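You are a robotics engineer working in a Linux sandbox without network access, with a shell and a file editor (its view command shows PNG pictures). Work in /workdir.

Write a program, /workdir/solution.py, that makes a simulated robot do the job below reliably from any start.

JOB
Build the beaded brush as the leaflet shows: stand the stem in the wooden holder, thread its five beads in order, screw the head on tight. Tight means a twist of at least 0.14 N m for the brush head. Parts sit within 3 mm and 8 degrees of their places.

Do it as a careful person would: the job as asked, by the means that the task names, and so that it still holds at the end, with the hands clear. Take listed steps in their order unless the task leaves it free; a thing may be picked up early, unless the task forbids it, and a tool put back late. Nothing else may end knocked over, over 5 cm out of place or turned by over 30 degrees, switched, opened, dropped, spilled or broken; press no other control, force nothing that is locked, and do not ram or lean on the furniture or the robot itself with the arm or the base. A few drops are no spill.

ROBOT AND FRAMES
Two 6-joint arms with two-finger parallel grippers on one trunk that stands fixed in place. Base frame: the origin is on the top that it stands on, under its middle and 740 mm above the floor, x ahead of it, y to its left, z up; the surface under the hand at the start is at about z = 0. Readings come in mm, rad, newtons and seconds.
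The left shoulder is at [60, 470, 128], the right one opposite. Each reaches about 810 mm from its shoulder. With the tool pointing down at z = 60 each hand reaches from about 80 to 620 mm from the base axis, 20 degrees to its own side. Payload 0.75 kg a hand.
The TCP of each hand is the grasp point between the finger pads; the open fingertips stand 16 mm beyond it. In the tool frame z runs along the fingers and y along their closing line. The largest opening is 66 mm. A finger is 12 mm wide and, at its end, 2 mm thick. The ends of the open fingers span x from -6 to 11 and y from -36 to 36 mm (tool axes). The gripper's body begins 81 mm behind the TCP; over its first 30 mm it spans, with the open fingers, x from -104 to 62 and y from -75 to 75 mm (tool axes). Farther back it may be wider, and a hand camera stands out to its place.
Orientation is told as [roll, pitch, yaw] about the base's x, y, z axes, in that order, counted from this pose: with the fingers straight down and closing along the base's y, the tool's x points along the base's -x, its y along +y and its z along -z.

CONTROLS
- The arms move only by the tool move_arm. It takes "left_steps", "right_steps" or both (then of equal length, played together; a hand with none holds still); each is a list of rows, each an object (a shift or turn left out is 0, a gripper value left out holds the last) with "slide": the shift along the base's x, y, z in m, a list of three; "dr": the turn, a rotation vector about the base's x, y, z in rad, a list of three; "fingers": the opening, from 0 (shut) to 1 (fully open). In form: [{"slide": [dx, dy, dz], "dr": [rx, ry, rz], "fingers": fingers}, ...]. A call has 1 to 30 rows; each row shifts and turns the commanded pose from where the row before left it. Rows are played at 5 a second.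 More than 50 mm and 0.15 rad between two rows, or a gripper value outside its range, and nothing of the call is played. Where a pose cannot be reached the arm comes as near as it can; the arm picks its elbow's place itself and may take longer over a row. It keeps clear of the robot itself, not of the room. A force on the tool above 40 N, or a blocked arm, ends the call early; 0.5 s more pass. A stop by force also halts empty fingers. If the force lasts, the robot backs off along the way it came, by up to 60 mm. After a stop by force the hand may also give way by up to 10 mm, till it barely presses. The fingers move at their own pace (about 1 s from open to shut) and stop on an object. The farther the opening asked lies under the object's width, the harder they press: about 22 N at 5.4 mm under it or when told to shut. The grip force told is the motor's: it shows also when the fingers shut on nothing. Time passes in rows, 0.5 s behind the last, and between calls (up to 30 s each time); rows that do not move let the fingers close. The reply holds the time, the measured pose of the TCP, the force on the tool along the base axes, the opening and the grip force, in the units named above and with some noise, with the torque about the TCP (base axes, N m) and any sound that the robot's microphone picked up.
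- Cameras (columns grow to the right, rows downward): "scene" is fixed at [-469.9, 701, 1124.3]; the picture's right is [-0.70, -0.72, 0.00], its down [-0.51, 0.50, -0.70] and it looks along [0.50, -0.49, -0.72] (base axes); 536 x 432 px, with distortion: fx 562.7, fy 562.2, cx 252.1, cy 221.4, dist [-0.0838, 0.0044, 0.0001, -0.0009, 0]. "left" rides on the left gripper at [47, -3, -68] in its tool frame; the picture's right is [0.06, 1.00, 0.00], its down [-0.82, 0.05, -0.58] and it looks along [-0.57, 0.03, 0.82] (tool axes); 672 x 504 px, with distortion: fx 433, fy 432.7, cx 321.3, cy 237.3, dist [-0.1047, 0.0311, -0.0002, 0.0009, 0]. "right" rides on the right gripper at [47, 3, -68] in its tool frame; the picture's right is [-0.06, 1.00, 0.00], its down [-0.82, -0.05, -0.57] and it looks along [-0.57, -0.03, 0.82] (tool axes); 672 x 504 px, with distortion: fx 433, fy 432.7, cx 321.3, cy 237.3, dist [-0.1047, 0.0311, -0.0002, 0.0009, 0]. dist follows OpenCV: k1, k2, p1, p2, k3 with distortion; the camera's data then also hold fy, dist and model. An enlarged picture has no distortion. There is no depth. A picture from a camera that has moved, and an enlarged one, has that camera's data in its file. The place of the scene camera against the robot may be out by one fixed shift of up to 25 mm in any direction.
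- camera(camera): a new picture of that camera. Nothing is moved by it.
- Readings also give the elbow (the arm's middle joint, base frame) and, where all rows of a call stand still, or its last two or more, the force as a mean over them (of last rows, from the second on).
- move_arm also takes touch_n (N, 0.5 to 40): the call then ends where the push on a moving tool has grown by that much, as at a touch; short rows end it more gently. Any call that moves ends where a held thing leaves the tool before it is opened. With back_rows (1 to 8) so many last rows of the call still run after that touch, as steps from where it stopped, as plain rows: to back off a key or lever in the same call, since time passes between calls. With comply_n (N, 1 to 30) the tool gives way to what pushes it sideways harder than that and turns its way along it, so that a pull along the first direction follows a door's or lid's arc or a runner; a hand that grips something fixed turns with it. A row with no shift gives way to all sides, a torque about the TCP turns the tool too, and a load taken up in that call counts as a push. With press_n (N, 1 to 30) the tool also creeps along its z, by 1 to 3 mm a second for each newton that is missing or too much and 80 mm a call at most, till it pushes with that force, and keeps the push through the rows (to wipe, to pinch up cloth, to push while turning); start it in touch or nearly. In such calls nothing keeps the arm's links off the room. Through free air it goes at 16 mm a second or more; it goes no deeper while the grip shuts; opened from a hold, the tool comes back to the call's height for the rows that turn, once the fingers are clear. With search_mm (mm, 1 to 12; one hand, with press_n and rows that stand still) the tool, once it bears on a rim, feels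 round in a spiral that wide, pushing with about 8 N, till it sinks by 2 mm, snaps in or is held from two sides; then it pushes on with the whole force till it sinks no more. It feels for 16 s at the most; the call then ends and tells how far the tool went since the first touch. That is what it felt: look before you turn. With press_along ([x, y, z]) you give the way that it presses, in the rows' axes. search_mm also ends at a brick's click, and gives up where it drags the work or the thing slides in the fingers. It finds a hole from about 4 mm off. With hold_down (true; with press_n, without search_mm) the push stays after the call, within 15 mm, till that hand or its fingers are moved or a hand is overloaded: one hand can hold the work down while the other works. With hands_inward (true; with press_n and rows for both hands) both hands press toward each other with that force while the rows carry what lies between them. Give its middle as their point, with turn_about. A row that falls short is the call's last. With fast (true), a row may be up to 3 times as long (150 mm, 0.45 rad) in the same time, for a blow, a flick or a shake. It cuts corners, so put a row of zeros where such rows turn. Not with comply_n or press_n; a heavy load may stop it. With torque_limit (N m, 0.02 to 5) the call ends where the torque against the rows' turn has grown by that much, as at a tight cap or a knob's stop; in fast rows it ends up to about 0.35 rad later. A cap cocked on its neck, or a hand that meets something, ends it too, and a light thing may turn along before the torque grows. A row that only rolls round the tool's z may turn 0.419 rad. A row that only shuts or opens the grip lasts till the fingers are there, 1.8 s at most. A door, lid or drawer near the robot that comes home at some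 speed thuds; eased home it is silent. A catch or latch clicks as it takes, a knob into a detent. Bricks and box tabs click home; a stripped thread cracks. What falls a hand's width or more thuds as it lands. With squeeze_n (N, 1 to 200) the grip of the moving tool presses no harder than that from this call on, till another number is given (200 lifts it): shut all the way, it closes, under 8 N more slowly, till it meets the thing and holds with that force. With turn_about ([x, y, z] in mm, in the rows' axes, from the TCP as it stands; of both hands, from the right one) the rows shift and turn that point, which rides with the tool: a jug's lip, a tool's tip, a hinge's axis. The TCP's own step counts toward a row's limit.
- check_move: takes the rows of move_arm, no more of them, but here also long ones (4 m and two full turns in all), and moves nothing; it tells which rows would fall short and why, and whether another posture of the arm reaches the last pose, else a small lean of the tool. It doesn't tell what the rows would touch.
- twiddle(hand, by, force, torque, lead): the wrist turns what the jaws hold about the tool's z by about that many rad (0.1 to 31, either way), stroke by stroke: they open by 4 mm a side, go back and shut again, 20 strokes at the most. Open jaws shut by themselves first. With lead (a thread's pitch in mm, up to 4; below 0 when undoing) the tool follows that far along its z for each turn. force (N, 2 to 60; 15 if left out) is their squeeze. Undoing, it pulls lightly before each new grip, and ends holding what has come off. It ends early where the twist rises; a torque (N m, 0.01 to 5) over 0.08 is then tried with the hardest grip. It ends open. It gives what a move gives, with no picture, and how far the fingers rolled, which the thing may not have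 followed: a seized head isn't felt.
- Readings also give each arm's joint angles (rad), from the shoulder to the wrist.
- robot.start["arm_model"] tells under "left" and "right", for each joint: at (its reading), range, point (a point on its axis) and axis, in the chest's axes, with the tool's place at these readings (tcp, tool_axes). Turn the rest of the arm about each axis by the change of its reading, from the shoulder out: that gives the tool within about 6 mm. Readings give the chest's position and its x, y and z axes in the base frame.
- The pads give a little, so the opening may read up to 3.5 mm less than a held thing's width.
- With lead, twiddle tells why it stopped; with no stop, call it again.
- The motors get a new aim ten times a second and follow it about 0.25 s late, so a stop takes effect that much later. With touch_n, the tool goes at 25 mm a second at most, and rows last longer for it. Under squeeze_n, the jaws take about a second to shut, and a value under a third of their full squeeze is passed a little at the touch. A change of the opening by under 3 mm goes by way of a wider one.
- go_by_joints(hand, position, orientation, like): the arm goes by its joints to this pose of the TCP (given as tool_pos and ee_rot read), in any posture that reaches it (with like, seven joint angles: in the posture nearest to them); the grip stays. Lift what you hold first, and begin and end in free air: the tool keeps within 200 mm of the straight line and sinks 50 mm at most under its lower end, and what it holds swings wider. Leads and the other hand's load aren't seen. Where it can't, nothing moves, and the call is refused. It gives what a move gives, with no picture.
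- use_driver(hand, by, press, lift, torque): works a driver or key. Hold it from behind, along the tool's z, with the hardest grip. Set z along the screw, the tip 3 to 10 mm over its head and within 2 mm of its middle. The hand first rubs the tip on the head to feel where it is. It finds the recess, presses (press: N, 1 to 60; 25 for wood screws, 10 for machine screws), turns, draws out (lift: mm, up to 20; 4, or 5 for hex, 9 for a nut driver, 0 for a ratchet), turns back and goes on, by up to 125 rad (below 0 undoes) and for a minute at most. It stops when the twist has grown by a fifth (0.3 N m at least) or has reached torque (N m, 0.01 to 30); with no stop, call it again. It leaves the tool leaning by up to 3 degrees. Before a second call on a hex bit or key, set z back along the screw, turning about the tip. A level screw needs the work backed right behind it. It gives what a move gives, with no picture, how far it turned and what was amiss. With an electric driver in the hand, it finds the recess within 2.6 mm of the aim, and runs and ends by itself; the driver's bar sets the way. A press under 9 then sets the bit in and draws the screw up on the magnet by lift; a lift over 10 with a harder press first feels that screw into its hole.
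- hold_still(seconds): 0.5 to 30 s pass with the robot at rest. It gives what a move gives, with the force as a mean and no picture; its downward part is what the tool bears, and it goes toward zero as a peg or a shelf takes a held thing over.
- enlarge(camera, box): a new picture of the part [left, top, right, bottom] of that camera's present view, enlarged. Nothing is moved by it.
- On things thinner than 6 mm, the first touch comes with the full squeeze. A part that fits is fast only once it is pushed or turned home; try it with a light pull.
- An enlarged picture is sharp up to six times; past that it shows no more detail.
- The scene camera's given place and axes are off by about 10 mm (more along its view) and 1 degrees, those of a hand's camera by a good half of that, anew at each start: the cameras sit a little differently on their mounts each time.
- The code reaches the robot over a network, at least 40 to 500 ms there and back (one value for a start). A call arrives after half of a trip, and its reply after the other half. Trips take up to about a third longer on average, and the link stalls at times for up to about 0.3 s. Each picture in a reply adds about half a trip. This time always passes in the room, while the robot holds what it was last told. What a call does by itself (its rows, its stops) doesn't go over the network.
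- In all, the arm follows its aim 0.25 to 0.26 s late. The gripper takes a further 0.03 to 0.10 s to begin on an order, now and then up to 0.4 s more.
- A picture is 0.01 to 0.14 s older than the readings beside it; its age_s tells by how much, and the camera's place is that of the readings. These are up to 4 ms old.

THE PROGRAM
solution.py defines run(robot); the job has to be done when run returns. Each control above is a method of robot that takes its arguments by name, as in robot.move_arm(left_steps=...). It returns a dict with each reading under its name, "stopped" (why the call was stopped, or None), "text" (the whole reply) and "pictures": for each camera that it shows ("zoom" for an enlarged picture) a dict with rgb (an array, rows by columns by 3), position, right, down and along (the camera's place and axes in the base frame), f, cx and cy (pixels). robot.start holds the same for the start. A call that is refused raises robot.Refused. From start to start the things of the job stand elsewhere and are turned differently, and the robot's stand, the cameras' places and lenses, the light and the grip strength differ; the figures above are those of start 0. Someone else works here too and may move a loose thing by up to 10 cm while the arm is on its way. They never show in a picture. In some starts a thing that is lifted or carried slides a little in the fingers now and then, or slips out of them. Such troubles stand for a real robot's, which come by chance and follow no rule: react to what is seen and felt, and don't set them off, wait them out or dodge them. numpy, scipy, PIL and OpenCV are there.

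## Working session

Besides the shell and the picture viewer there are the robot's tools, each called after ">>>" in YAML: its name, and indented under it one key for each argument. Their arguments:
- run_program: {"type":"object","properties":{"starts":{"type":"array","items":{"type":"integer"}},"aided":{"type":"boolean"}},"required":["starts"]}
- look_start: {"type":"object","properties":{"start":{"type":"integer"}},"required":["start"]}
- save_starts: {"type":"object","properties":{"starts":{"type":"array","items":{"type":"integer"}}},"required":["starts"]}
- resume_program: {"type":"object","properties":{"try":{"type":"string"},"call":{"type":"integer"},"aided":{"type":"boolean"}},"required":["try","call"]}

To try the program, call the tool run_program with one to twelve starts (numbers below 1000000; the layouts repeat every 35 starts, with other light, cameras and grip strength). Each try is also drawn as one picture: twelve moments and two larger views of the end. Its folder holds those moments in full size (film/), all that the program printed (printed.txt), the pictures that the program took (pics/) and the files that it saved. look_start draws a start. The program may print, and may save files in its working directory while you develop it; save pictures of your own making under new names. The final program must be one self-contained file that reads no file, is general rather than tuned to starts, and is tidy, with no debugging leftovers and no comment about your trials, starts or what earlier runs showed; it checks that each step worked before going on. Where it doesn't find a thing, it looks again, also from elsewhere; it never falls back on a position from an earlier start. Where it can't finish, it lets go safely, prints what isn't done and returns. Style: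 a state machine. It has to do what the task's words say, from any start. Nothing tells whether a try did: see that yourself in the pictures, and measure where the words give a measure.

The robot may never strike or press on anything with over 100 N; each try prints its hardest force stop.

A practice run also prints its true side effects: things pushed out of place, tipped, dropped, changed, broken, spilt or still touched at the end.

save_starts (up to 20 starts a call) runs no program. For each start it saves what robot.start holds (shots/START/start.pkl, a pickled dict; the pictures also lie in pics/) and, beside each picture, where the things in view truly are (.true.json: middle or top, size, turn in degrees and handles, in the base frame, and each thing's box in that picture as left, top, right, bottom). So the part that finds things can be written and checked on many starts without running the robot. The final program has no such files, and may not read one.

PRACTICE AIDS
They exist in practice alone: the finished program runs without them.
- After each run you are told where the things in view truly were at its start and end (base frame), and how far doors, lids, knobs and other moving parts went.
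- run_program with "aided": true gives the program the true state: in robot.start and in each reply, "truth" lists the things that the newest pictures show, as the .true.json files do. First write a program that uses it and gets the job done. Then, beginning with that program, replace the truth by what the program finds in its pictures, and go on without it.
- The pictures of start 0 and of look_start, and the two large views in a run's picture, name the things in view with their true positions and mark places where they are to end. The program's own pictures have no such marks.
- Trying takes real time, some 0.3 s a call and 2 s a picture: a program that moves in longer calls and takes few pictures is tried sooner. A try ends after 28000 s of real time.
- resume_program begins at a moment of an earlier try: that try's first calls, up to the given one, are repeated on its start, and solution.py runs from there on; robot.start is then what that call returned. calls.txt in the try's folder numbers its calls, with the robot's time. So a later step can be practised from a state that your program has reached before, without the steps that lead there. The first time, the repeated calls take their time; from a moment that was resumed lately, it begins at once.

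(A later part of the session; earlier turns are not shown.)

```bash
cd /workdir && cat src/g_plan.py
```

```text
# --------------------------------------------------------------------------
# Planning
# --------------------------------------------------------------------------

JOINT_RANGES = np.array([(-2.9, 2.9), (-1.7, 1.15), (0.5, 3.0), (-2.4, 2.4), (0.22, 2.12), (-2.95, 2.95)])


def balls_in(solid, size=27.0):
    """Balls (x, y, z, radius) that cover a box, all but its very corners."""
    low, high = solid.corners.min(0), solid.corners.max(0)
    counts = np.ceil((high - low) / size).astype(int)
    cell = (high - low) / counts
    return [(*(low + (np.array(index) + 0.5) * cell), 0.44 * norm(cell)) for index in np.ndindex(*counts)]


def hand_balls(opening):
    """Balls that cover the gripper; those of the fingers shrink to points at their ends."""
    finger = balls_in(KNUCKLE)
    for back in (0, 4, 9, 15, 22, 30, 40, 50, 61):
        section = FINGER.corners[:4] + back / 61 * (FINGER.corners[4:] - FINGER.corners[:4])
        finger += [(*point, 0.07 * back) for point in (*section, *loop(section).mean(1))]
    finger = np.array(finger) + [0, opening / 2, 0, 0]
    return np.vstack([finger, finger * [1, -1, 1, 1], *map(balls_in, HOUSING)])


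def load_balls(name, hold):
    """Balls that cover a held part."""
    shape = SHAPES[name]
    balls = [(z, shape.radius + 2) for z in np.linspace(shape.low + 6, shape.high - 6, 5)]
    balls += [(z, 5) for z in np.arange(22, STEM_TIP, 7) if name == "stem"]
    return np.array([(*hold.place([0, 0, z]), radius) for z, radius in balls])


class Room:
    """The free space that an arm has among some solids, with its fingers at an opening and with a load."""

    MARGIN = 12.0

    def __init__(self, arm, solids, opening, load=np.zeros((0, 4))):
        self.arm, self.solids = arm, solids
        self.balls = np.vstack([hand_balls(opening), load])

    def gaps(self, q):
        """For joint angles q[n, 6]: the gaps to the table and to each solid, up to 30 mm."""
        errors = self.arm.rig.errors
        R, p, wrist, elbow = forward(self.arm.hand, np.array(q) + errors[:6])
        forearm = elbow[:, None] + np.linspace(0, 1, 9)[:, None] * (wrist - elbow)[:, None]
        points = np.concatenate([self.balls[:, :3] @ R.transpose(0, 2, 1) + p[:, None], forearm], 1) + errors[6:9]
        radii = np.r_[self.balls[:, 3], np.full(9, 48.0)]
        gaps = np.full((len(points), 1 + len(self.solids)), 30.0)
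        gaps[:, 0] = (points[..., 2] - radii).min(1).clip(max=30)
        low, high = (points - radii[:, None]).min(1) - 30, (points + radii[:, None]).max(1) + 30
        for i, solid in enumerate(self.solids, 1):
            near = np.all((low < solid.corners.max(0)) & (high > solid.corners.min(0)), 1)
            if near.any():
                distances = np.maximum(solid.distance(points[near].reshape(-1, 3)).reshape(near.sum(), -1),
                                       norm(points[near] - solid.middle, axis=2) - solid.size)
                gaps[near, i] = (distances - radii).min(1).clip(max=30)
        return gaps

    def joints(self, pose):
        """The joint angles for a pose, or None if they are out of range."""
        q = self.arm.rig.joints(pose)
        return q if np.all((q > JOINT_RANGES[:, 0]) & (q < JOINT_RANGES[:, 1])) else None

    def cost(self, poses, least=0.8):
        """How awkward it is to go through some poses; infinite if that can't be done."""
        q = [self.joints(pose) for pose in poses]
        if any(each is None for each in q) or abs(np.diff(q, axis=0)).max(initial=0) > 1.2:
            return np.inf
        q, gaps = np.array(q), self.gaps(q).min(0)
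        if gaps.min() < least:
            return np.inf
        strain = (0.4 * q[:, 3] ** 2 + 0.05 * q[:, 5] ** 2 + 3 * ramp(q[:, 2], 1.1, 0.5) ** 2
                  + 3 * ramp(q[:, 4], 0.6, 0.22) ** 2 + 2 * ramp(q[:, 2], 2.6, 3.0) ** 2)
        return strain.max() + 8 * np.exp(-gaps[1:] / 4).sum()

    def route(self, goal):
        """Joint angles that lead from where the arm is to a pose without touching anything, or None."""
        ends = [self.arm.q, self.joints(goal)]
        if ends[1] is None:
            return None
        places, tight = forward(self.arm.hand, ends)[1], self.gaps(ends).min(1)
        nodes = ends + [q for end in ends for q in self.lifts(end) if q is not None]
        nodes += [q for end in (0, 1) for q in self.lifts(np.r_[ends[end][:3], ends[1 - end][3:]]) if q is not None]
        p = forward(self.arm.hand, nodes)[1]
        lengths = 40 + norm(p[:, None] - p, axis=2) + 60 * norm(np.array(nodes)[:, None] - nodes, axis=2)

        @cache
        def free(a, b):
            q = np.linspace(nodes[a], nodes[b], int(lengths[a, b] / 10) + 2)
            away = norm(forward(self.arm.hand, q)[1][:, None] - places, axis=2)
            return np.all(self.gaps(q).min(1) >= (tight - 0.5 + 0.1 * away).min(1).clip(max=self.MARGIN))

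        while True:
            before = shortest_path(np.where(np.isinf(lengths), 0, lengths), indices=0, return_predecessors=True)[1]
            if before[1] < 0:
                return None
            path = [1]
            while path[0]:
                path.insert(0, before[path[0]])
            blocked = next((step for step in zip(path, path[1:]) if not free(*step)), None)
            if not blocked:
                return [nodes[i] for i in path[1:]]
            lengths[blocked] = np.inf

    def lifts(self, q):
        """Postures above one: straight up, back along the fingers and towards the shoulder."""
        tool = self.arm.rig.tool(q)
        inward = unit((SHOULDER[self.arm.hand] - tool.p) * [1, 1, 0])
        shifts = [40 * UP, -50 * tool.axis, 100 * UP, 70 * UP + 80 * inward, 160 * UP + 40 * inward,
                  (250 - tool.p[2]) * UP + 120 * inward]
        return [self.joints(tool.moved(shift)) for shift in shifts]


def outlooks(world, arm, name):
    """Tool poses from which the camera sees a thing well, from different sides; and the cost of the first three."""
    point, room = world.poses[name].p, Room(arm, world.solids(), 66)
    blockers, mount, options = world.blockers([name]), arm.rig.mount(), []
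    skin = world.poses[name].place(SHAPES[name].solid.corners)
    for yaw in np.arange(0, 2 * np.pi, np.pi / 12):
        for pitch, distance, extra in ((0.15, 0, 0), (0.4, 0, 0.5), (-0.15, 10, 1), (0.15, 50, 1.5), (0.5, 70, 2)):
            R = hand_axes(yaw, pitch)
            tool = Pose(R, point - R @ mount.axis * (50 + 1.5 * SHAPES[name].high + distance))
            cost = room.cost([tool], least=8) + extra
            if cost < np.inf:
                hidden = np.any([solid.hides((tool @ mount).p, skin) for solid in blockers], 0)
                options.append((cost + 8 * hidden.mean(), yaw, tool))
    chosen = []
    for _ in range(9 if options else 0):
        chosen.append(min(options, key=lambda option: option[0] + sum(
            6 * ramp(abs(wrap(option[1] - other[1])), 0.8, 0.0) for other in chosen)))
    chosen[:3] = sorted(chosen[:3], key=lambda option: wrap(option[1] - chosen[0][1]))
    return [tool for _, _, tool in chosen], sum(cost for cost, _, _ in chosen[:3]) if chosen else np.inf


class Seat:
    """Where a part belongs: its lower end goes in at mouth, and down from there by depth."""

    def __init__(self, name, holder):
        self.name, self.holder = name, holder
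        foot = SHAPES["holder"].high - SOCKET_DEPTH - SHAPES["stem"].low
        if name == "stem":
            self.mouth, self.depth = holder.p + SHAPES["holder"].high * UP, SOCKET_DEPTH
            self.spins = np.arctan2(holder.R[1, 0], holder.R[0, 0]) + np.arange(6) * np.pi / 3
        else:
            below = sum(SHAPES[other].high - SHAPES[other].low for other in ORDER[1:ORDER.index(name)])
            self.mouth = holder.p + (foot + STEM_TIP) * UP
            self.depth = HEAD_DEPTH if name == "head" else STEM_TIP - SHAPES["stem"].high - below
            self.spins = np.arange(24) * np.pi / 12

    def part(self, spin, height):
        """The part's pose with its lower end at some height over the mouth."""
        return Pose(about(2, spin), self.mouth + (height - SHAPES[self.name].low) * UP)

    def takes(self, pose):
        """Whether a part with this pose sits on the seat."""
        off = pose.p - self.part(0, -self.depth).p
        return norm(off[:2]) < 9 and abs(off[2]) < 5 and abs(pose.axis[2]) > 0.95

    def tool(self, hold, spin, height):
        return self.part(spin, height) @ hold.inverse()

    def outlooks(self, arm, hold, spin):
        """Two tool poses from which the camera sees the mouth on either side of the held part."""
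        tool, eye, load = self.tool(hold, spin, 18), arm.rig.mount().p, SHAPES[self.name].solid.at(hold)
        distance = np.clip((self.mouth - tool.place(eye))[2] / min((tool.R @ CLEAR_SIGHT)[2], -0.05), 115, 165)
        poses = []
        for side in (1, -1):
            spots = (eye + distance * CLEAR_SIGHT) * [1, 0, 1] + side * np.arange(26, 85, 4)[:, None] * [0, 1, 0]
            poses.append(Pose(tool.R, self.mouth - tool.R @ spots[load.hides(eye, spots, 4.0).argmin()]))
        return poses

    def best_spin(self, arm, solids, hold, opening, tried=()):
        """The least cost of fitting the part as it is held, and the turn about the upright for that."""
        room, costs = Room(arm, solids, opening), []
        if hold.axis @ CLEAR_SIGHT > -0.05:
            return np.inf, 0.0
        for spin in self.spins:
            seated = self.tool(hold, spin, -self.depth)
            poses = [*self.outlooks(arm, hold, spin), self.tool(hold, spin, 12),
                     self.tool(hold, spin, -self.depth / 2), seated, *backed_off(seated)]
            costs.append(room.cost(poses, least=2) + 2 * ramp(abs(wrap(spin - np.array(tried))), 0.5, 0).sum())
        return min(costs), self.spins[np.argmin(costs)]


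def backed_off(tool):
    """The poses on the way back from a grip, along the fingers."""
    return [tool.moved(-distance * tool.axis) for distance in (10, 25, 55)]


class Grip:
    """A way to take a part: the arm, the tool's pose, the fingers' opening and the part's pose in the hand.

    fits: whether the part can be brought to its seat with this grip.
    """

    def __init__(self, arm, tool, opening, part):
        self.arm, self.tool, self.opening = arm, tool, opening
        self.hold, self.fits = tool.inverse() @ part, False


def grip_poses(name, pose):
    """Tool poses that grip a part where it lies, each with the part's pose, the kind of grip and a cost."""
    shape = SHAPES[name]
    heights = {"stem": (9.0, -4.0), "head": (5.0, -8.0, -19.0)}.get(name, (0.0,))
    slants = (0.5, 0.7, 0.9, 1.1, 1.3, 1.55, 1.8, 2.1, -1.55, -1.9)
    if name != "stem":
        slants = (0.4, 0.6, 0.25, 0.8, 0.0, 1.0, -0.2, 1.2, -0.4, 1.4, -0.6, 1.6, -0.85, 1.85, -1.1, 2.1,
                  2.35, -2.1, -2.35)
    spins = np.arange(24) * np.pi / 12
    if shape.period:
        spins = np.arange(0, 2 * np.pi - 0.01, np.pi / 6 if pose.axis[2] < 0.5 else shape.period) + np.pi / 6
    parts = (pose, pose @ FLIP) if "bead" in name else (pose,)
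    for part, height, slant, spin in product(parts, heights, slants, spins):
        R = part.R @ hand_axes(spin, slant)
        if R[2, 2] < -0.55 and abs(R[2, 1]) < 0.45:
            cost = 0.5 * slants.index(slant) + 2 * heights.index(height) + 6 * abs(R[2, 1])
            yield Pose(R, part.place([0, 0, height]) - R @ PAD), part, (height, slant), cost


def grips(world, arms, name):
    """The ways to take a part, best first. Those after which it has to be taken anew come last."""
    pose, shape = world.poses[name], SHAPES[name]
    seat, others, options = Seat(name, world.poses["holder"]), world.solids([name]), []
    for arm in arms:
        fitting = {}
        rooms = {2 * shape.radius + spare: Room(arm, others, 2 * shape.radius + spare) for spare in (18, 8)}
        for tool, part, kind, cost in grip_poses(name, pose):
            ways = [(np.inf, None)]
            for narrow, (opening, room) in enumerate(rooms.items()):
                tips = np.vstack([(tool @ side).place(FINGER.corners[:4]) for side in finger_places(opening)])
                rise = max(shape.lowest(pose) + 1.3 - tips[:, 2].min(), 0)
                grip = Grip(arm, tool.moved(rise * UP), opening, part)
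                if rise < 4.5:
                    ways.append((narrow + room.cost([grip.tool, *backed_off(grip.tool), grip.tool.moved(35 * UP)]), grip))
            tightness, grip = min(ways, key=lambda way: way[0])
            if grip:
                if kind not in fitting:
                    fitting[kind] = seat.best_spin(arm, others, grip.hold, grip.opening)[0]
                grip.fits = fitting[kind] < np.inf
                options.append((cost + tightness + min(fitting[kind], 30), grip))
    return [grip for _, grip in sorted(options, key=lambda option: option[0])]


def drag_way(world, arms, name):
    """An arm, a tool pose with the fingertips on top of a part, and a shift that draws it into the open; or None."""
    pose, others = world.poses[name], world.solids([name])
    top = np.r_[pose.p[:2], pose.place(SHAPES[name].corners)[:, 2].max()]
    tools = [Pose(R, top - R @ FINGERTIPS) for yaw in np.arange(12) * np.pi / 6
             for R in (hand_axes(yaw, pitch) for pitch in (0.15, 0.45, -0.2))]
    rooms = [Room(arm, others, 40) for arm in arms]

    def openness(shift):
        way = top + np.linspace(0.2, 1, 5)[:, None] * shift - 5 * UP
        return -np.mean(1 / np.min([solid.distance(way) for solid in others], 0).clip(1))

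    for shift in sorted(45 * about(2, np.arange(16) * np.pi / 8)[:, :, 0], key=openness, reverse=True)[:6]:
        costs = {(room.arm, tool): room.cost([*backed_off(tool), tool.moved(5 * UP), tool.moved(shift + 5 * UP)])
                 for room in rooms for tool in tools}
        if min(costs.values()) < np.inf:
            return *min(costs, key=costs.get), shift
    return None


def free_spot(world, arms, grip, name, rested):
    """A tool pose that sets a held part down on a free spot near the holder, upright or as it rested; or None.

    If that can be done, the part is set down so that it can be fitted with the next grip.
    """
    others, room, later = world.solids([name]), Room(grip.arm, world.solids([name]), grip.opening), World()

    def clear(points):
        return np.min([solid.distance(points) for solid in others], 0)

    def cost(pose):
        tool = pose @ grip.hold.inverse()
        if clear(load_balls(name, pose)[:, :3]).min() < 20:
            return np.inf
        return room.cost([tool.moved(UP), tool.moved(35 * UP), *backed_off(tool)], least=0.5)

    def poses():
        spots = [250, 0, 5] + grid((180, 30), (330, 30), (0, 1))
        merit = clear(spots).clip(max=75) - 0.1 * norm(spots - world.poses["holder"].p, axis=1)
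        for R, (x, y, _) in product([np.eye(3)] * ("bead" in name) + [rested.R], spots[np.argsort(-merit)[:50]]):
            z = -SHAPES[name].lowest(Pose(R, np.zeros(3)))
            turned = [Pose(about(2, yaw) @ R, [x, y, z]) for yaw in np.arange(12) * np.pi / 6]
            yield from (pose for pose in sorted(turned, key=cost) if cost(pose) < 6)

    def handy(pose):
        later.poses = {**world.poses, name: pose}
        return any(other.fits for other in grips(later, arms, name))

    pose = next(filter(handy, islice(poses(), 150)), None) or next(poses(), None)
    return pose and pose @ grip.hold.inverse()


class Turning:
    """How an upright hand gets round the head at a place, and how far it can roll there."""

    def __init__(self, world, arm, place):
        self.arm, self.place = arm, place
        self.inward = unit((SHOULDER[arm.hand] - place) * [1, 1, 0])
        self.middle = np.arctan2(-self.inward[1], -self.inward[0])
        room, self.span = Room(arm, world.solids(["head"]), 50), []
        for side in (1, -1):
            turns = np.arange(15) * 0.2
            free = np.cumprod([room.cost([self.tool(side * angle)], least=6) < np.inf for angle in turns])
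            self.span.append(side * (turns * free).max())

    def tool(self, angle=0.0, back=0.0, aside=0.0):
        """The tool's pose, turned anticlockwise from its middle, and drawn back towards the shoulder."""
        return Pose(hand_axes(self.middle + angle), self.place + back * self.inward + aside * np.cross(UP, self.inward))
```

```bash
cd /workdir && cat src/i_job.py
```

```text
# --------------------------------------------------------------------------
# The job
# --------------------------------------------------------------------------

# Tool poses (x, y, z, yaw, pitch) of the right arm; the left arm's are their mirror images.
PARKED = (220, -470, 290, 0.0, 0.0)
SURVEY = [(170, -430, 270, 0.25, -0.1), (130, -350, 290, 0.7, 0.05), (120, -380, 270, 1.75, -0.1),
          (260, -330, 280, 2.4, 0.0), (290, -180, 290, 2.6, 0.05), (200, -170, 300, 1.5, -0.3),
          (130, -130, 270, 0.1, 0.25), (250, -250, 280, 1.1, 0.3)]
STRAY = np.array([90, 90, 60, 0.7, 0.2])


class Setback(Exception):
    """A step did not work."""


def station(arm, x, y, z, yaw, pitch):
    return Pose(hand_axes(SIDE[arm.hand] * yaw, pitch), [x, SIDE[arm.hand] * y, z])


class Job:
    """A state machine: each state is a method that returns the next one."""

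    def __init__(self, robot):
        self.robot, self.world = robot, World()
        self.arms = [Arm(robot, hand) for hand in HANDS]
        self.fitted = []
        self.tries, self.chance = Counter(), np.random.default_rng(0)
        self.offsets = {}       # per hand: where it sees the rod's tip, from where the tip should be
        self.free_twists = []   # what the wrist reads while the head runs freely
        self.tried_grips = []   # the grips that have not got hold of the present part
        self.tried_spins = []   # how the held part has been turned on its ways to the seat
        self.in_the_way = None  # a part that is being moved away from the holder
        self.grip = self.seat = self.spin = self.rested = self.turning = None
        self.calibrated = self.carrying = self.at_head = self.tight = False

    def run(self):
        state = self.begin
        while state:
            try:
                state = state()
            except (Setback, self.robot.Refused) as setback:
                print(f"{self.part}: {setback}")
                if state == self.finish:
                    break
                state = self.recover if self.again("setback", 12) else self.finish
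        missing = [f"the {name} is not fitted" for name in ORDER if name not in self.fitted]
        missing += ["the head is not tight"] * (not self.tight)
        print("Not done: " + ", ".join(missing) + "." if missing else "The brush is built.")

    @property
    def part(self):
        return self.in_the_way or ORDER[min(len(self.fitted), len(ORDER) - 1)]

    def again(self, what, most):
        """Count a try with the present part; False once there have been too many."""
        self.tries[self.part, what] += 1
        return self.tries[self.part, what] <= most

    # Moves

    def room(self):
        if self.carrying:
            return Room(self.arm, self.world.solids([self.part]), self.arm.opening,
                        load_balls(self.part, self.grip.hold))
        return Room(self.arm, self.world.solids(), self.arm.opening)

    def must(self, done):
        """Check that a move came to its end, and that a carried part is still there."""
        if self.carrying and not self.arm.holds:
            raise Setback("it left the fingers")
        if not done:
            raise Setback("the arm was stopped")

    def reach(self, goal):
        """Take the arm to a pose by a free way; False if there is none."""
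        route = self.room().route(goal)
        if not route or not self.arm.can_follow(route):
            return False
        for corner in route:
            self.must(self.arm.follow([corner]))
        return True

    def travel(self, goal):
        if not self.reach(goal):
            raise Setback("no free way")

    def swing(self, goal):
        """Take the arm to a pose high over the table, by its joints."""
        self.must(self.arm.follow([self.arm.rig.joints(goal)]))

    def use(self, arm):
        """Go on with an arm; the other one is parked first."""
        if arm is not self.arm:
            self.park()
            self.arm = arm

    def park(self):
        self.travel(station(self.arm, *PARKED))

    def let_go(self, opening):
        self.arm.fingers(opening)
        self.carrying = False

    def roll_left(self, angle):
        """How far clockwise the hand at the head has to roll to stand at an angle from its middle."""
        return SIDE[self.arm.hand] * (self.arm.rig.joints(self.turning.tool(angle))[5] - self.arm.q[5])

    def roll_to(self, angle):
        self.must(self.arm.roll(self.roll_left(angle)))

    def back_off(self):
        """Let go, and draw the hand away from what it was at."""
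        arm = self.arm
        self.let_go(max(arm.opening, 50 if self.at_head else 40))
        if self.at_head:
            self.at_head = False
            self.roll_to(0)
            arm.line(self.turning.tool(back=55), pace=10)
        else:
            arm.line(arm.tool.moved(-30 * arm.tool.axis), pace=10)

    def off_seat(self):
        """How far the part in the fingers is, or last was, beside the plumb line through its seat."""
        return norm((self.arm.tool @ self.grip.hold).p[:2] - self.seat.mouth[:2])

    def draw_out(self):
        """Lift the held part plumb till it is clear of its seat."""
        tool, clear = self.arm.tool, self.seat.tool(self.grip.hold, self.spin, 22)
        self.must(self.arm.line(tool.moved(((clear.p - tool.p) * UP).clip(0)), pace=8))

    def put_down(self):
        """Put the held part on a free spot and back off; False if there is no such spot."""
        arm, goal = self.arm, free_spot(self.world, self.arms, self.grip, self.part, self.rested)
        if goal:
            self.travel(goal.moved(35 * UP))
            arm.lower(goal, goal.p[2])
            self.world.put(self.part, arm.tool @ self.grip.hold)
            self.let_go(self.grip.opening)
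            self.must(arm.line(backed_off(arm.tool)[-1]))
        return bool(goal)

    # Looks

    def views_from(self, poses, point, width):
        """Enlarged pictures of a point from some poses, which lie near the hand."""
        views = []
        for pose in poses:
            self.must(self.arm.line(pose))
            views.append(self.arm.zoom(point, width))
            if self.carrying:
                views[-1].fingers.append(SHAPES[self.part].solid.at(views[-1].tool @ self.grip.hold))
        return views

    def measure(self, name, poses, expected):
        """The exact pose of a thing that lies about where it is expected, seen from some poses; or None."""
        views = self.views_from(poses, expected.p, 55 + 3 * SHAPES[name].high)
        return sharpen(name, views, expected, self.world.blockers([name]), 9)

    def examine(self, name):
        """Look at a thing from three sides and note its pose; False if it is not there."""
        for _ in range(3):
            expected = self.world.poses[name].p
            arm, (poses, cost) = min(((arm, outlooks(self.world, arm, name)) for arm in self.arms),
                                     key=lambda option: option[1][1] + 0.01 * norm(SHOULDER[option[0].hand] - expected))
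            self.use(arm)
            arm.fingers(66)
            views = list(islice((arm.look() for pose in poses if self.reach(pose)), 3))
            if len(views) < 2:
                raise Setback(f"no hand can look at the {name}")
            pose = self.world.recognise(name, views)
            if not pose:
                return False
            self.world.put(name, pose)
            if norm(pose.p - expected) < 20:
                return True
        return False

    def sight_load(self):
        """Measure how the part lies in the fingers; False if it can't be made out there."""
        grip, size = self.grip, SHAPES[self.part].high
        view = self.arm.zoom((self.arm.tool @ grip.hold).p, 30 + 2.5 * size)
        hold, share = find_load(self.part, [view.place(Pose(np.eye(3), np.zeros(3)))], grip.hold)
        if share > 0.3:
            grip.hold = hold
        return share > 0.3

    # States

    def begin(self):
        """Draw both hands up towards their shoulders, and park them."""
        for self.arm in self.arms:
            tool, shoulder = self.arm.tool, SHOULDER[self.arm.hand]
            out = (tool.p - shoulder)[:2]
            self.swing(Pose(tool.R, [*shoulder[:2] + out * min(1, 300 / norm(out)), PARKED[2]]))
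            self.swing(station(self.arm, *PARKED))
        return self.calibrate

    def calibrate(self):
        """Look over the table, and learn from the pictures where the hands and cameras truly are."""
        views = []
        for self.arm in self.arms:
            own = []
            for place in SURVEY:
                self.swing(station(self.arm, *place))
                own.append(self.arm.look())
            self.swing(station(self.arm, *PARKED))
            self.arm.rig.balance(own)
            if not find_fingertips(own):
                raise Setback("a hand's camera does not show its fingers")
            views += [view.place() for view in own]
        adjust([arm.rig for arm in self.arms], first_marks(views))
        self.calibrated = True
        self.world.take_stock([view.place() for view in views], self.fitted)
        return self.find_holder

    def search(self):
        """Look over the whole table again, each time from other places."""
        if not self.again("search", 5):
            return self.finish
        print(f"{self.part}: looking again")
        views, stray = [], STRAY * min(self.tries[self.part, "search"] / 3, 1)
        for arm in sorted(self.arms, key=lambda arm: arm is not self.arm):
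            self.use(arm)
            arm.fingers(66)
            for place in SURVEY + self.chance.uniform(-1, 1, np.shape(SURVEY)) * stray:
                if self.reach(station(arm, *place)):
                    views.append(arm.look())
        self.world.take_stock(views, self.fitted)
        return self.inspect if self.seat else self.find_holder

    def find_holder(self):
        if "holder" in self.world.poses and self.examine("holder"):
            self.seat = Seat(self.part, self.world.poses["holder"])
            return self.make_room
        self.world.poses.pop("holder", None)
        return self.search

    def make_room(self):
        """Before the stem goes in, turn to a part that could not be taken from beside it."""
        poses, later = self.world.poses, World()
        for name in ORDER[1:]:
            if name in poses and norm((poses[name].p - poses["holder"].p)[:2]) < 65 and self.examine(name):
                later.poses = {**poses, "brush": poses["holder"]}
                if not grips(later, self.arms, name) and self.again("make room", 4):
                    self.in_the_way = name
                    return self.plan
        return self.inspect

    def inspect(self):
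        """Find how the next part lies."""
        if self.part not in self.world.poses or not self.examine(self.part):
            return self.search
        return self.accept if self.seat.takes(self.world.poses[self.part]) else self.plan

    def plan(self):
        """Choose an arm and a grip, and go there. If need be, the hand may stay a little short of the grip."""
        options = sorted(grips(self.world, self.arms, self.part), key=lambda grip: sum(
            norm(turn_vector(grip.tool.R @ tried.tool.R.T)) < 0.4 for tried in self.tried_grips))
        for short, self.grip in product((0, 4), options[:30] + options[30::3][:40]):
            arm, tool = self.grip.arm, self.grip.tool
            self.use(arm)
            room, hover = Room(arm, self.world.solids(), self.grip.opening), backed_off(tool)[-1]
            route = room.route(hover)
            if route and arm.can_follow([*route, arm.rig.joints(tool.moved(-short * tool.axis))]):
                arm.fingers(self.grip.opening)
                self.travel(hover)
                return self.approach
        return self.drag

    def drag(self):
        """No grip is free: put the fingertips on top of the part and draw it into the open."""
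        way, expected = drag_way(self.world, self.arms, self.part), self.world.poses[self.part]
        if not (way and self.again("drag", 4)):
            raise Setback("no grip is free")
        arm, tool, shift = way
        self.use(arm)
        arm.fingers(40)
        self.travel(backed_off(tool)[-1])
        pose = self.measure(self.part, backed_off(tool)[:0:-1], expected)
        if pose:
            tool = tool.moved(pose.p - expected.p)
            arm.fingers(5)
            self.must(arm.line(tool.moved(12 * UP), pace=10))
            arm.lower(tool.moved(-6 * UP), tool.p[2])
            self.must(arm.line(arm.tool.moved(shift), pace=5))
            self.must(arm.line(arm.tool.moved(30 * UP), pace=10))
            self.world.poses[self.part] = pose.moved(shift)
        return self.inspect

    def approach(self):
        """Measure the part on the way in, and go round it."""
        arm, grip = self.arm, self.grip
        self.tried_grips.append(grip)
        expected = grip.tool @ grip.hold
        self.rested = self.measure(self.part, backed_off(grip.tool)[:0:-1], expected)
        if not self.rested:
            self.must(arm.line(backed_off(grip.tool)[-1]))
            return self.inspect if self.again("approach", 4) else self.search
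        self.must(arm.advance(grip.tool.moved(self.rested.p - expected.p)))
        return self.grasp

    def grasp(self):
        """Shut the fingers on the part and lift it."""
        arm, grip = self.arm, self.grip
        grip.hold = arm.tool.inverse() @ self.rested
        grip.hold.p[1] = 0
        arm.fingers(0)
        if not arm.holds:
            raise Setback("the fingers missed it")
        self.carrying, self.tried_grips, self.tried_spins = True, [], []
        self.must(arm.line(arm.tool.moved(15 * UP), pace=5))
        self.must(arm.line(arm.tool.moved(20 * UP), pace=10))
        return self.carry

    def carry(self):
        """Bring the part to its seat."""
        self.sight_load()
        self.seat = Seat(self.part, self.world.poses["holder"])
        if self.part != "stem":
            self.seat.mouth += self.offsets.get(self.arm.hand, 0)
        cost, self.spin = self.seat.best_spin(self.arm, self.world.solids([self.part]), self.grip.hold,
                                              self.grip.opening, self.tried_spins)
        self.tried_spins.append(self.spin)
        if cost == np.inf or self.in_the_way:
            return self.set_down
        self.travel(self.seat.outlooks(self.arm, self.grip.hold, self.spin)[0])
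        return self.align if self.sight_load() else self.check_grip

    def check_grip(self):
        """The part does not show where the fingers should have it: look again from higher up, else take it anew."""
        self.must(self.arm.line(self.arm.tool.moved(30 * UP), pace=10))
        return self.carry if self.sight_load() and self.again("check grip", 3) else self.set_down

    def align(self):
        """Measure the socket or the rod's tip, in the posture in which the part will go in."""
        arm, seat = self.arm, self.seat
        poses = seat.outlooks(arm, self.grip.hold, self.spin)
        if self.part == "stem":
            holder = self.measure("holder", poses, seat.holder)
            if not holder:
                raise Setback("the socket can't be made out")
            seat.mouth = holder.place([0, 0, SHAPES["holder"].high])
            self.spin += wrap(np.arctan2(holder.R[1, 0], holder.R[0, 0]) - self.spin, np.pi / 3)
        else:
            views = self.views_from(poses, seat.mouth - 4 * UP, 55)
            tip = None if self.offsets.pop(arm.hand, None) is None else find_tip(views, seat.mouth, 5)
            tip = find_tip(views, seat.mouth, 10) if tip is None else tip
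            if tip is None:
                raise Setback("the rod's tip can't be made out")
            seat.mouth, self.offsets[arm.hand] = tip, tip - Seat(self.part, seat.holder).mouth
        return self.insert

    def insert(self):
        """Lower the part into the socket or onto the rod. After a miss, aim farther or nearer than it looks."""
        arm, seat = self.arm, self.seat
        sight = unit(seat.tool(self.grip.hold, self.spin, 0).R @ CLEAR_SIGHT * [1, 1, 0])
        seat.mouth = seat.mouth + (0, 2.2, -2.2, 0)[self.tries[self.part, "insert"] % 4] * sight
        start = seat.tool(self.grip.hold, self.spin, 19)
        if arm.tool.p[2] < start.p[2] - 5:
            self.draw_out()
        self.must(arm.line(start, pace=10))
        if not self.sight_load():
            return self.check_grip
        entry = seat.tool(self.grip.hold, self.spin, 0).p[2]
        end = -1.0 if self.part == "head" else 1.0
        arm.lower(seat.tool(self.grip.hold, self.spin, end - seat.depth), entry)
        self.must(True)
        if self.part == "stem" and entry - arm.tool.p[2] < 9:
            arm.feel()
        if self.sight_load() and entry - arm.tool.p[2] > min(seat.depth - 2.7, 9) and self.off_seat() < 7:
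            return self.release
        self.draw_out()
        print(f"{self.part}: it did not go in")
        self.tries[self.part, "insert"] += 1
        return self.carry if self.tries[self.part, "insert"] % 4 else self.set_down

    def release(self):
        """Let go, back off, and see that the part sits where it belongs."""
        seat = self.seat
        self.let_go(self.grip.opening)
        self.world.poses[self.part] = seat.part(self.spin, -seat.depth)
        pose = self.measure(self.part, backed_off(self.arm.tool)[1:], self.world.poses[self.part])
        return self.accept if pose and seat.takes(pose) else self.inspect

    def accept(self):
        """Note that the part is on its seat, and turn to the next one."""
        name, holder = self.part, self.world.poses["holder"]
        seat = Seat(name, holder)
        self.world.poses[name] = seat.part(seat.spins[0], -seat.depth)
        self.fitted.append(name)
        self.seat = Seat(self.part, holder)
        return self.reach_head if name == "head" else self.inspect

    def set_down(self):
        """Put the part down, to take it anew."""
        if not (self.again("set down", 4) and self.put_down()):
            return self.finish
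        if self.in_the_way:
            self.in_the_way, self.seat = None, Seat("stem", self.seat.holder)
            return self.make_room
        return self.inspect

    def reach_head(self):
        """Bring an upright hand round the head."""
        head = self.world.poses["head"]
        place = head.place([0, 0, SCREW_GRIP])
        self.turning = turning = max((Turning(self.world, arm, place) for arm in self.arms), key=lambda turning:
                                     np.ptp(turning.span) - 0.001 * norm(SHOULDER[turning.arm.hand] - place))
        if np.ptp(turning.span) < 1:
            raise Setback("no hand can turn it")
        self.use(turning.arm)
        self.arm.fingers(66)
        poses = [turning.tool(back=55, aside=aside) for aside in (22, -22)]
        self.travel(poses[0])
        head = self.measure("head", poses, head.moved(self.offsets.get(self.arm.hand, 0)))
        if not head:
            self.fitted.pop()
            return self.inspect if self.again("reach", 4) else self.finish
        turning.place = head.place([0, 0, SCREW_GRIP])
        self.must(self.arm.line(turning.tool(back=40)))
        self.must(self.arm.line(turning.tool(), pace=10))
        self.at_head = True
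        return self.stroke

    def stroke(self):
        """Take a new grip and turn the head till the wrist is at its end or the twist rises."""
        arm, (first, last) = self.arm, self.turning.span
        arm.fingers(50)
        self.roll_to(first)
        self.must(arm.settle(self.turning.tool(first), 1.0, 4))
        arm.fingers(0)
        if not arm.holds:
            raise Setback("it is not between the fingers")
        for _ in range(3):
            if not arm.roll((first - last) / 3, 0.1, torque_limit=0.08):
                return self.tighten
            self.free_twists.append(-arm.twist)
        if not self.again("stroke", 45 / (first - last)):
            raise Setback("its thread does not take")
        return self.stroke

    def tighten(self):
        """Turn on in small steps till the twist lies well over what counts as tight."""
        arm, twists = self.arm, []
        friction = np.median(self.free_twists) if self.free_twists else 0.08
        while self.roll_left(self.turning.span[1]) > 0.04 and len(twists) < 40:
            self.must(arm.roll(0.04))
            twists.append(-arm.twist - friction)
            if len(twists) > 2 and np.mean(twists[-3:]) > TIGHT + 0.06:
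                break
        self.tight = len(twists) > 2 and np.mean(twists[-3:]) > TIGHT + (0.06 if len(twists) < 40 else 0.02)
        return self.finish if self.tight or not self.again("tighten", 8) else self.stroke

    def recover(self):
        """After a setback: go on with a part that is still held, else let go, back off and look again."""
        arm = self.arm
        if not self.calibrated:
            return self.begin
        lost = self.carrying
        if self.carrying:
            arm.fingers(0)
            if arm.holds:
                if self.off_seat() < 18:
                    self.draw_out()
                return self.carry if self.again("carry", 3) else self.set_down
        threaded = lost and self.off_seat() < 12
        self.back_off()
        if "head" in self.fitted:
            return self.reach_head
        if threaded:
            self.world.poses[self.part] = self.seat.part(self.spin, -self.seat.depth)
        return self.inspect if threaded or self.seat and not lost and self.again("inspect", 2) else self.search

    def finish(self):
        """Let go and take the hand clear."""
        if self.carrying and not self.put_down():
            self.arm.lower(self.arm.tool.moved(-self.arm.tool.p[2] * UP), 0)
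        self.back_off()
        self.park()


def run(robot):
    Job(robot).run()
```

```bash
cd /workdir && cat src/h_arm.py src/c_shape.py
```

```text
# --------------------------------------------------------------------------
# Arms
# --------------------------------------------------------------------------

class Arm:
    """One arm with its gripper and camera. Poses are true ones, in the base frame.

    q: the joint readings. aim: the joint angles that the motors were last told.
    slack: how far the aim is thought to lead each joint against its friction.
    """

    BACKLASH = np.array([2.5, 13.0, 4.5, 2.0, 3.5, 2.0]) * 1e-3
    FRICTION = 5.0      # N that the joints' friction reads as while the tool sinks

    def __init__(self, robot, hand):
        self.robot, self.hand = robot, hand
        self.rig = Rig(hand, robot.start)
        self.read(robot.start)
        self.aim, self.slack = inverse(hand, Pose(FINGERS_DOWN, robot.start[hand + "_tool_pos"])), np.zeros(6)

    def read(self, reply):
        axes = Rotation.from_euler("xyz", reply[self.hand + "_ee_rot"]).as_matrix() @ FINGERS_DOWN
        self.q = inverse(self.hand, Pose(axes, reply[self.hand + "_tool_pos"]))
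        self.stopped = reply.get("stopped")
        self.opening = reply[self.hand + "_gripper_width"]
        self.force = np.array(reply[self.hand + "_force"])
        self.twist = np.dot(reply[self.hand + "_ft_torque"], axes[:, 2])

    @property
    def tool(self):
        return self.rig.tool(self.q)

    @property
    def holds(self):
        """Whether the shut fingers have one of the parts between them."""
        return 9 < self.opening < 33

    @property
    def lead(self):
        """How far the aim has to lead the joints, apart from their friction."""
        return self.aim - self.q - self.slack

    def rows(self, aims):
        R, p = forward(self.hand, np.vstack([self.aim, aims]))[:2]
        turns = turn_vector(R[1:] @ R[:-1].transpose(0, 2, 1))
        return [{"slide": (s / 1000).tolist(), "dr": t.tolist()} for s, t in zip(np.diff(p, axis=0), turns)]

    def send(self, rows, **options):
        """Play rows; False if they were stopped or fell short, which sets the aim to where the arm is."""
        reply = self.robot.move_arm(**{self.hand + "_steps": rows}, **options)
        self.read(reply)
        if self.stopped or "out of reach" in reply["text"]:
            self.aim, self.slack = self.q, np.zeros(6)
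            return False
        return True

    def play(self, aims, **options):
        for first in range(0, len(aims), 30):
            if not self.send(self.rows(aims[first:first + 30]), **options):
                return False
            self.aim = aims[first:first + 30][-1]
        return True

    def follow(self, corners, pace=35.0):
        """Go through these joint angles, at pace mm a row at most, and come to rest."""
        before, aims = self.q, [self.aim]
        for corner in corners + self.lead:
            R, p = forward(self.hand, np.linspace(aims[-1], corner, 9))[:2]
            turns = norm(turn_vector(R[1:] @ R[:-1].transpose(0, 2, 1)), axis=1)
            count = 8 * max(norm(np.diff(p, axis=0), axis=1).max() / pace, turns.max() / 0.13)
            aims += list(np.linspace(aims[-1], corner, int(count) + 2)[1:])
        if not self.play(aims[1:] + aims[-1:] * 2):
            return not self.stopped and abs(corners[-1] - self.q).max() < 0.06
        moved = self.q - before
        led = (abs(moved) > 0.002) & (moved * (aims[-1] - aims[-2]) > 0)
        self.slack = np.clip(np.where(led, np.sign(moved), corners[-1] - self.q), -self.BACKLASH, self.BACKLASH)
        return True

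    def line(self, goal, pace=20.0):
        """Go straight to a pose. Joints that turn round are first led through their backlash."""
        start = self.tool
        swing = turn_vector(goal.R @ start.R.T)
        count = int(max(norm(goal.p - start.p) / pace, norm(swing) / 0.12)) + 1
        q, slack, corners = self.q, self.slack, []
        for share in np.arange(1, count + 1) / count:
            nxt = self.rig.joints(Pose(turn(share * swing) @ start.R, start.p + share * (goal.p - start.p)))
            slack = np.clip(slack + 3 * (nxt - q), -self.BACKLASH, self.BACKLASH)
            q = nxt
            corners.append(q + slack)
        return self.follow(corners)

    def settle(self, goal, tolerance=0.4, tries=6):
        """Go to a pose and correct what the soft joints leave over."""
        for _ in range(tries):
            if not self.line(goal):
                return False
            if norm(self.tool.p - goal.p) < tolerance and norm(turn_vector(goal.R @ self.tool.R.T)) < 0.008:
                break
        return True

    def can_follow(self, corners):
        """Whether the robot itself finds the way through these joint angles in reach."""
        ends = [self.aim, *corners + self.lead]
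        aims = np.vstack([np.linspace(a, b, 30 // len(corners) + 1)[1:] for a, b in zip(ends, ends[1:])])
        return "fall short" not in self.robot.check_move(**{self.hand + "_steps": self.rows(aims)})["text"]

    def advance(self, goal):
        """Go along the fingers to a pose in short steps. Where they meet the table, stop and ease off."""
        pushes = [self.FRICTION]
        for distance in (16, 10, 6, 3.5, 1.5, 0, 0, 0):
            if not self.line(goal.moved(-distance * goal.axis), pace=6):
                return False
            if distance < 6 and self.force[2] > np.median(pushes) + 4 or norm(self.tool.p - goal.p) < 1.2:
                break
            pushes.append(self.force[2])
        for _ in range(4):
            if self.force[2] > np.median(pushes) + 2:
                self.line(self.tool.moved(0.5 * UP))
        return True

    def lower(self, goal, entry):
        """Lower the tool plumb to a pose, with most care round the height entry. False at a touch."""
        pushes = [self.FRICTION]
        for _ in range(70):
            off = self.tool.p - goal.p
            if off[2] < 0.4:
                return True
            above = self.tool.p[2] - entry
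            step = 7.0 if above < -9 and off[2] > 10 else np.clip(above - 6, 2, 5)
            if 0.5 < above < 4.5 and norm(off[:2]) > 1.2:
                step = 0.6
            if not self.line(goal.moved(max(off[2] - step, 0) * UP)):
                break
            if self.tool.p[2] - goal.p[2] < off[2] - 1.2:
                pushes.append(self.force[2])
            if self.force[2] > np.median(pushes) + 7:
                break
        return False

    def feel(self):
        """Feel round for the hole under a held part, and press the part in."""
        self.send([{}] * 3, press_n=10, press_along=[0, 0, -1], search_mm=4)
        self.aim, self.slack = self.q, np.zeros(6)

    def roll(self, angle, step=0.13, **options):
        """Turn the last joint alone, clockwise as seen along the fingers."""
        turns = np.linspace(0, SIDE[self.hand] * angle, int(abs(angle) / step) + 2)[1:]
        return self.play(self.aim + turns[:, None] * np.eye(6)[5], **options)

    def fingers(self, opening):
        """Open or shut the fingers; they are told anew if a stop has halted them."""
        any(self.send([{"fingers": float(np.clip(opening / 66.0, 0, 1))}, {}]) for _ in range(3))

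    def look(self):
        return View(self.rig, self.robot.camera(camera=self.hand)["pictures"][self.hand], self.opening)

    def zoom(self, point, width):
        """An enlarged picture round a point that shows about width mm across."""
        lens = self.rig.lens
        local = (self.tool @ self.rig.mount()).local(point)
        xy = local[:2] / max(local[2], 1.0)
        middle = [lens["cx"], lens["cy"]] + lens["f"] * xy * (1 + lens["dist"][0] * min(xy @ xy, 1.0))
        full = np.array(lens["rgb"].shape[1::-1])
        size = np.clip(lens["f"] * width / max(local[2], 1.0) / full[0], 1 / 6, 1) * full
        corner = np.clip(middle - size / 2, 0, full - size)
        box = [int(n) for n in np.r_[corner, corner + size]]
        return View(self.rig, self.robot.enlarge(camera=self.hand, box=box)["pictures"]["zoom"], self.opening)
# --------------------------------------------------------------------------
# Shapes (mm)
# --------------------------------------------------------------------------

class Solid:
    """The convex hull of some corners."""

    def __init__(self, corners):
        self.corners = np.array(corners, float).reshape(-1, 3)
        self.middle = (self.corners.min(0) + self.corners.max(0)) / 2
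        self.size = norm(self.corners - self.middle, axis=1).max()

    @cached_property
    def planes(self):
        return np.unique(ConvexHull(self.corners).equations.round(4), axis=0)

    def at(self, pose):
        solid = Solid(pose.place(self.corners))
        normals = self.planes[:, :3] @ pose.R.T
        solid.planes = np.column_stack([normals, self.planes[:, 3] - normals @ pose.p])
        return solid

    def distance(self, points):
        """Distance of points[n, 3] from the surface, rather too small near edges; below 0 inside."""
        return (self.planes[:, :3] @ points.T + self.planes[:, 3:]).max(0)

    def hides(self, eye, points, margin=0.0):
        """Whether the solid, grown by margin, lies between the eye and each of points[n, 3]."""
        sights, way = points - eye, self.middle - eye
        hidden = sights @ way > 0 if way @ way > self.size ** 2 else np.ones(len(points), bool)
        hidden &= (sights @ way) ** 2 >= (way @ way - (self.size + margin) ** 2) * np.einsum("ij,ij->i", sights, sights)
        if hidden.any():
            outside = self.planes[:, :3] @ eye + self.planes[:, 3] - margin
            nearing = -self.planes[:, :3] @ sights[hidden].T / np.where(outside == 0, 1e-9, outside)[:, None]
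            entry = nearing[outside > 0].min(0, initial=np.inf)
            hidden[hidden] = entry > nearing[outside <= 0].max(0, initial=1.0)
        return hidden


def rings(profile, sides):
    """Corners [ring, side] round the z axis for rows of (radius, height)."""
    angle = (np.arange(sides) + 0.5) * 2 * np.pi / sides
    return np.array([np.column_stack([r * np.cos(angle), r * np.sin(angle), np.full(sides, z)])
                     for r, z in profile])


def box(xs, ys, zs):
    return Solid([[x, y, z] for x in xs for y in ys for z in zs])


def column(radius, low, high):
    return Solid(rings([(radius / np.cos(np.pi / 12), low), (radius / np.cos(np.pi / 12), high)], 12))


class Shape:
    """A body round its z axis, from rows of (radius, height, colour from there upwards).

    Its outline is always an edge in a picture; so are the rings named in creases, the long edges
    of a prism, the mouths of a bore and the edges of a fitting. It looks alike after a turn by period.
    """

    def __init__(self, profile, sides=48, creases=(), bore=0.0, fitting=None, period=0.0):
        outline = np.array([row[:2] for row in profile], float)
        grid = rings(outline, sides)
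        self.corners, self.bore, self.fitting, self.period = grid.reshape(-1, 3), bore, fitting, period
        self.radius, self.low, self.high = outline[:, 0].max(), outline[0, 1], outline[-1, 1]
        self.solid = Solid(rings(outline * [1.02, 1], min(sides, 12)))
        along, up = np.roll(grid, -1, 1) - grid, grid[1:] - grid[:-1]
        faces = unit(np.cross(along[:-1], up))
        caps = np.broadcast_to(UP, (1, sides, 3))
        below, above = np.concatenate([-caps, faces]), np.concatenate([faces, caps])
        lines = [(grid[i, j], along[i, j], below[i, j], above[i, j]) for i in creases for j in range(sides)]
        if sides <= 12:
            lines += [(grid[i, j], up[i, j], faces[i, j - 1], faces[i, j])
                      for i in range(len(up)) for j in range(sides)]
        if bore:
            lines += [(start, end - start, side * UP, side * UP) for side in (1, -1)
                      for start, end in loop(rings([(bore, side * (self.high - 0.4))], 16)[0])]
        self.lines = np.array(lines).reshape(-1, 4, 3).transpose(1, 0, 2)
        self.skin = self.make_skin(profile)

    @staticmethod
    def make_skin(profile):
        """Evenly spread points on the surface, with their normals, per colour."""
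        rows = [(0, profile[0][1], profile[0][2]), *profile, (0, profile[-1][1], None)]
        skin, step = {}, max(row[0] for row in profile) / 3.5
        for (r0, z0, colour), (r1, z1, _) in zip(rows, rows[1:]):
            count = int(np.hypot(r1 - r0, z1 - z0) / step + 0.7)
            for share in (np.arange(count) + 0.5) / max(count, 1):
                radius = 0.93 * (r0 + share * (r1 - r0))
                if radius > 3.5:
                    ring = rings([(radius, z0 + share * (z1 - z0))], int(6.3 * radius / step))[0]
                    normals = unit(unit(ring * [1, 1, 0]) * (z1 - z0) + UP * (r0 - r1))
                    skin.setdefault(colour, []).append(np.stack([ring, normals], 1))
        return {colour: np.concatenate(points) for colour, points in skin.items()}

    def edges(self, eye, count):
        """Points and tangents of the edges that show from an eye (in the shape's frame)."""
        found = [outline_of(self.corners, eye, count)]
        step = norm(np.diff(found[0][0], axis=0), axis=1).mean()
        start, run, left, right = self.lines
        sight = unit(eye - start)
        shown = np.minimum((left * sight).sum(1), (right * sight).sum(1)) > 0.15
        if shown.any():
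            found.append(spread_over(start[shown], run[shown], step))
        if self.fitting:
            points, tangents = self.fitting.edges(eye, count)
            shown = ~self.solid.hides(eye, points, -0.5)
            found.append((points[shown], tangents[shown]))
        return tuple(np.vstack(each) for each in zip(*found))

    def lowest(self, pose):
        return pose.place(self.corners)[:, 2].min()


def spread_over(starts, runs, step):
    """Points about step apart on some straight lines, with the lines' directions."""
    lengths = norm(runs, axis=1)
    ends = np.cumsum(lengths)
    marks = np.arange(step / 2, lengths.sum(), step)
    i = np.searchsorted(ends, marks).clip(max=len(ends) - 1)
    return starts[i] + runs[i] * (1 - (ends[i] - marks) / lengths[i])[:, None], unit(runs[i])


def outline_of(corners, eye, count):
    """Points and tangents of the outline of a convex body, seen from an eye."""
    local = (corners - eye) @ turn_onto(UP, unit(corners.mean(0) - eye))
    flat = 1000 * local[:, :2] / local[:, 2:].clip(1.0)
    hull = cv2.convexHull(flat.astype(np.float32), returnPoints=False).ravel()
    runs = corners[np.roll(hull, -1)] - corners[hull]
    return spread_over(corners[hull], runs, norm(runs, axis=1).sum() / count)


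def bead(colour, half, **facets):
    """A bead from the upper half of its profile."""
    rows = [(r, -z, colour) for r, z in half[::-1] if z] + [(r, z, colour) for r, z in half]
    return Shape(rows, bore=2.65, **facets)


def disc(radius, height):
    return [(radius - 2.2 + 2.2 * np.cos(a), height / 2 - 2.2 + 2.2 * np.sin(a)) for a in np.linspace(0, np.pi / 2, 5)]


class Wire:
    """Straight edges, given by their ends."""

    def __init__(self, ends):
        self.ends = np.array(ends, float)

    def edges(self, eye, count):
        runs = self.ends[:, 1] - self.ends[:, 0]
        return spread_over(self.ends[:, 0], runs, norm(runs, axis=1).sum() / count)


def loop(corners):
    return np.stack([corners, np.roll(corners, -1, 0)], 1)


def rectangle(xs, ys, z):
    return box(xs, ys, [z]).corners[[0, 1, 3, 2]]


# The stem's frame lies in the middle of its hexagonal foot; the tip's at the rod's end.
STEM_TIP = 106.0
ROD = Shape([(2, 18, "steel"), (2, STEM_TIP, "steel")], 16)
TIP = Shape([(2, -6.2, "steel"), (2, -1, "steel"), (1, 0, "steel")], 24)

# The holder's socket, and the brass plate by which it is screwed down.
SOCKET_DEPTH = 14.0
SOCKET_AND_PLATE = Wire(np.vstack([loop(rings([(12.45, 12)], 6)[0]), loop(rectangle((-53, 53), (-12, 12), -10))]))

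BALL = [(10.5, 0), (10.42, 1.9), (10.17, 3.4), (9.76, 4.7), (9.2, 5.9), (8.48, 6.9), (7.61, 7.8), (6.61, 8.57),
        (5.8, 9)]
SHAPES = {
    "teal bead": bead("teal", BALL),
    "white bead": bead("pale", disc(11, 13)),
    "pink bead": bead("pink", [(11.5, 4.8), (7.15, 10)], sides=12, creases=(1, 2), period=np.pi / 6),
    "gold bead": bead("gold", disc(11, 12)),
    "purple bead": bead("purple", BALL),
    "orange bead": bead("orange", BALL),
    "black bead": bead("dark", disc(11, 13)),
    "stem": Shape([(10.4, -18, "brown"), (10.4, 15, "brown"), (7.6, 18, "brown")], 6, creases=(1, 2),
                  fitting=ROD, period=np.pi / 3),
    "head": Shape([(10, -34.5, "brown"), (13, -23.5, "brown"), (13, -6.5, "dark"), (13.5, 17.5, "pale"),
                   (12.8, 25, "pale"), (9.3, 30.5, "pale"), (4, 33, "pale")], creases=(2, 3)),
    "holder": Shape([(34, -12, "brown"), (34, 9, "brown"), (33.1, 11.1, "brown"), (31, 12, "brown")],
                    fitting=SOCKET_AND_PLATE, period=np.pi),
    "trunk": Shape([(50, -20, "dark"), (50, 20, "dark")]),
}

# The leaflet's frame lies under its middle, with x towards its back.
PANEL = np.array([(-95, -210, 0), (-95, 210, 0), (29, 210, 265), (29, -210, 265)])

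# Half the length, half the width and the height of the two boards.
BOARDS = {"flat board": (100, 50, 10), "stem board": (65, 35, 18)}
HOLE_FLOOR = 6.0

# What each thing fills, in its own frame.
BODIES = {name: [shape.solid] for name, shape in SHAPES.items()}
BODIES.update({name: [box((-x, x), (-y, y), (0, z))] for name, (x, y, z) in BOARDS.items()})
BODIES["leaflet"] = [Solid([*PANEL, (97, -210, 0), (97, 210, 0)])]
BODIES["stem"] += [column(4, 18, STEM_TIP)]
BODIES["holder"] += [box((-53, 53), (-12, 12), (-12, -10)), box((-48, 48), (-5, 5), (-12, -6))]
BODIES["trunk"] += [column(37, 20, 85), Solid(rings([(26, 20), (32, 500)], 8) - [[[0, 0, 0]], [[100, 0, 0]]])]
BODIES["flat board"] += [column(3, 10, 17).at(Pose(np.eye(3), [x, 25 if x % 50 else -25, 0]))
                         for x in range(-75, 76, 25)]
BODIES["brush"] = [column(14, 0, 128)]
BODIES["arm"] = [column(98, 0, 130), column(65, 0, 170)]

# The gripper, in the tool's frame. A part is held at PAD.
PAD = np.array([4.0, 0.0, 10.0])
FINGERTIPS = np.array([4.95, 0.0, 16.0])
CLEAR_SIGHT = unit([-0.28, 0.0, 0.96])      # from the camera past the fingertips
FINGER = Solid([(-0.4, 0, 16), (10.3, 0, 16), (9.6, 1.9, 16), (-0.4, 1.9, 16),
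                (-21.1, 5.5, -45), (22, 5.5, -45), (22.2, 27.3, -45), (-21, 27.3, -45)])
KNUCKLE = box((-30, 30), (5, 28), (-81, -45))
HOUSING = [box((-24, 24), (-75, 75), (-112, -81)), box((-35, 30), (-35, 35), (-230, -112)),
           box((-112, -35), (-30, 30), (-150, -100)), box((24, 66), (-12, 12), (-95, -66))]


def finger_places(opening):
    return [Pose(np.diag([1, side, 1]), [0, side * opening / 2, 0]) for side in (1, -1)]


def finger_edges(opening):
    """The edges by which the ends of the fingers show in their camera."""
    ends = np.array([[(-0.4, 0, 16), (10.3, 0, 16)], [(-0.4, 0, 16), (-7.2, 1.8, -4)],
                     [(9.6, 1.9, 16), (12.7, 8.2, 1)]])
    return Wire(np.vstack([place.place(ends) for place in finger_places(opening)]))
```

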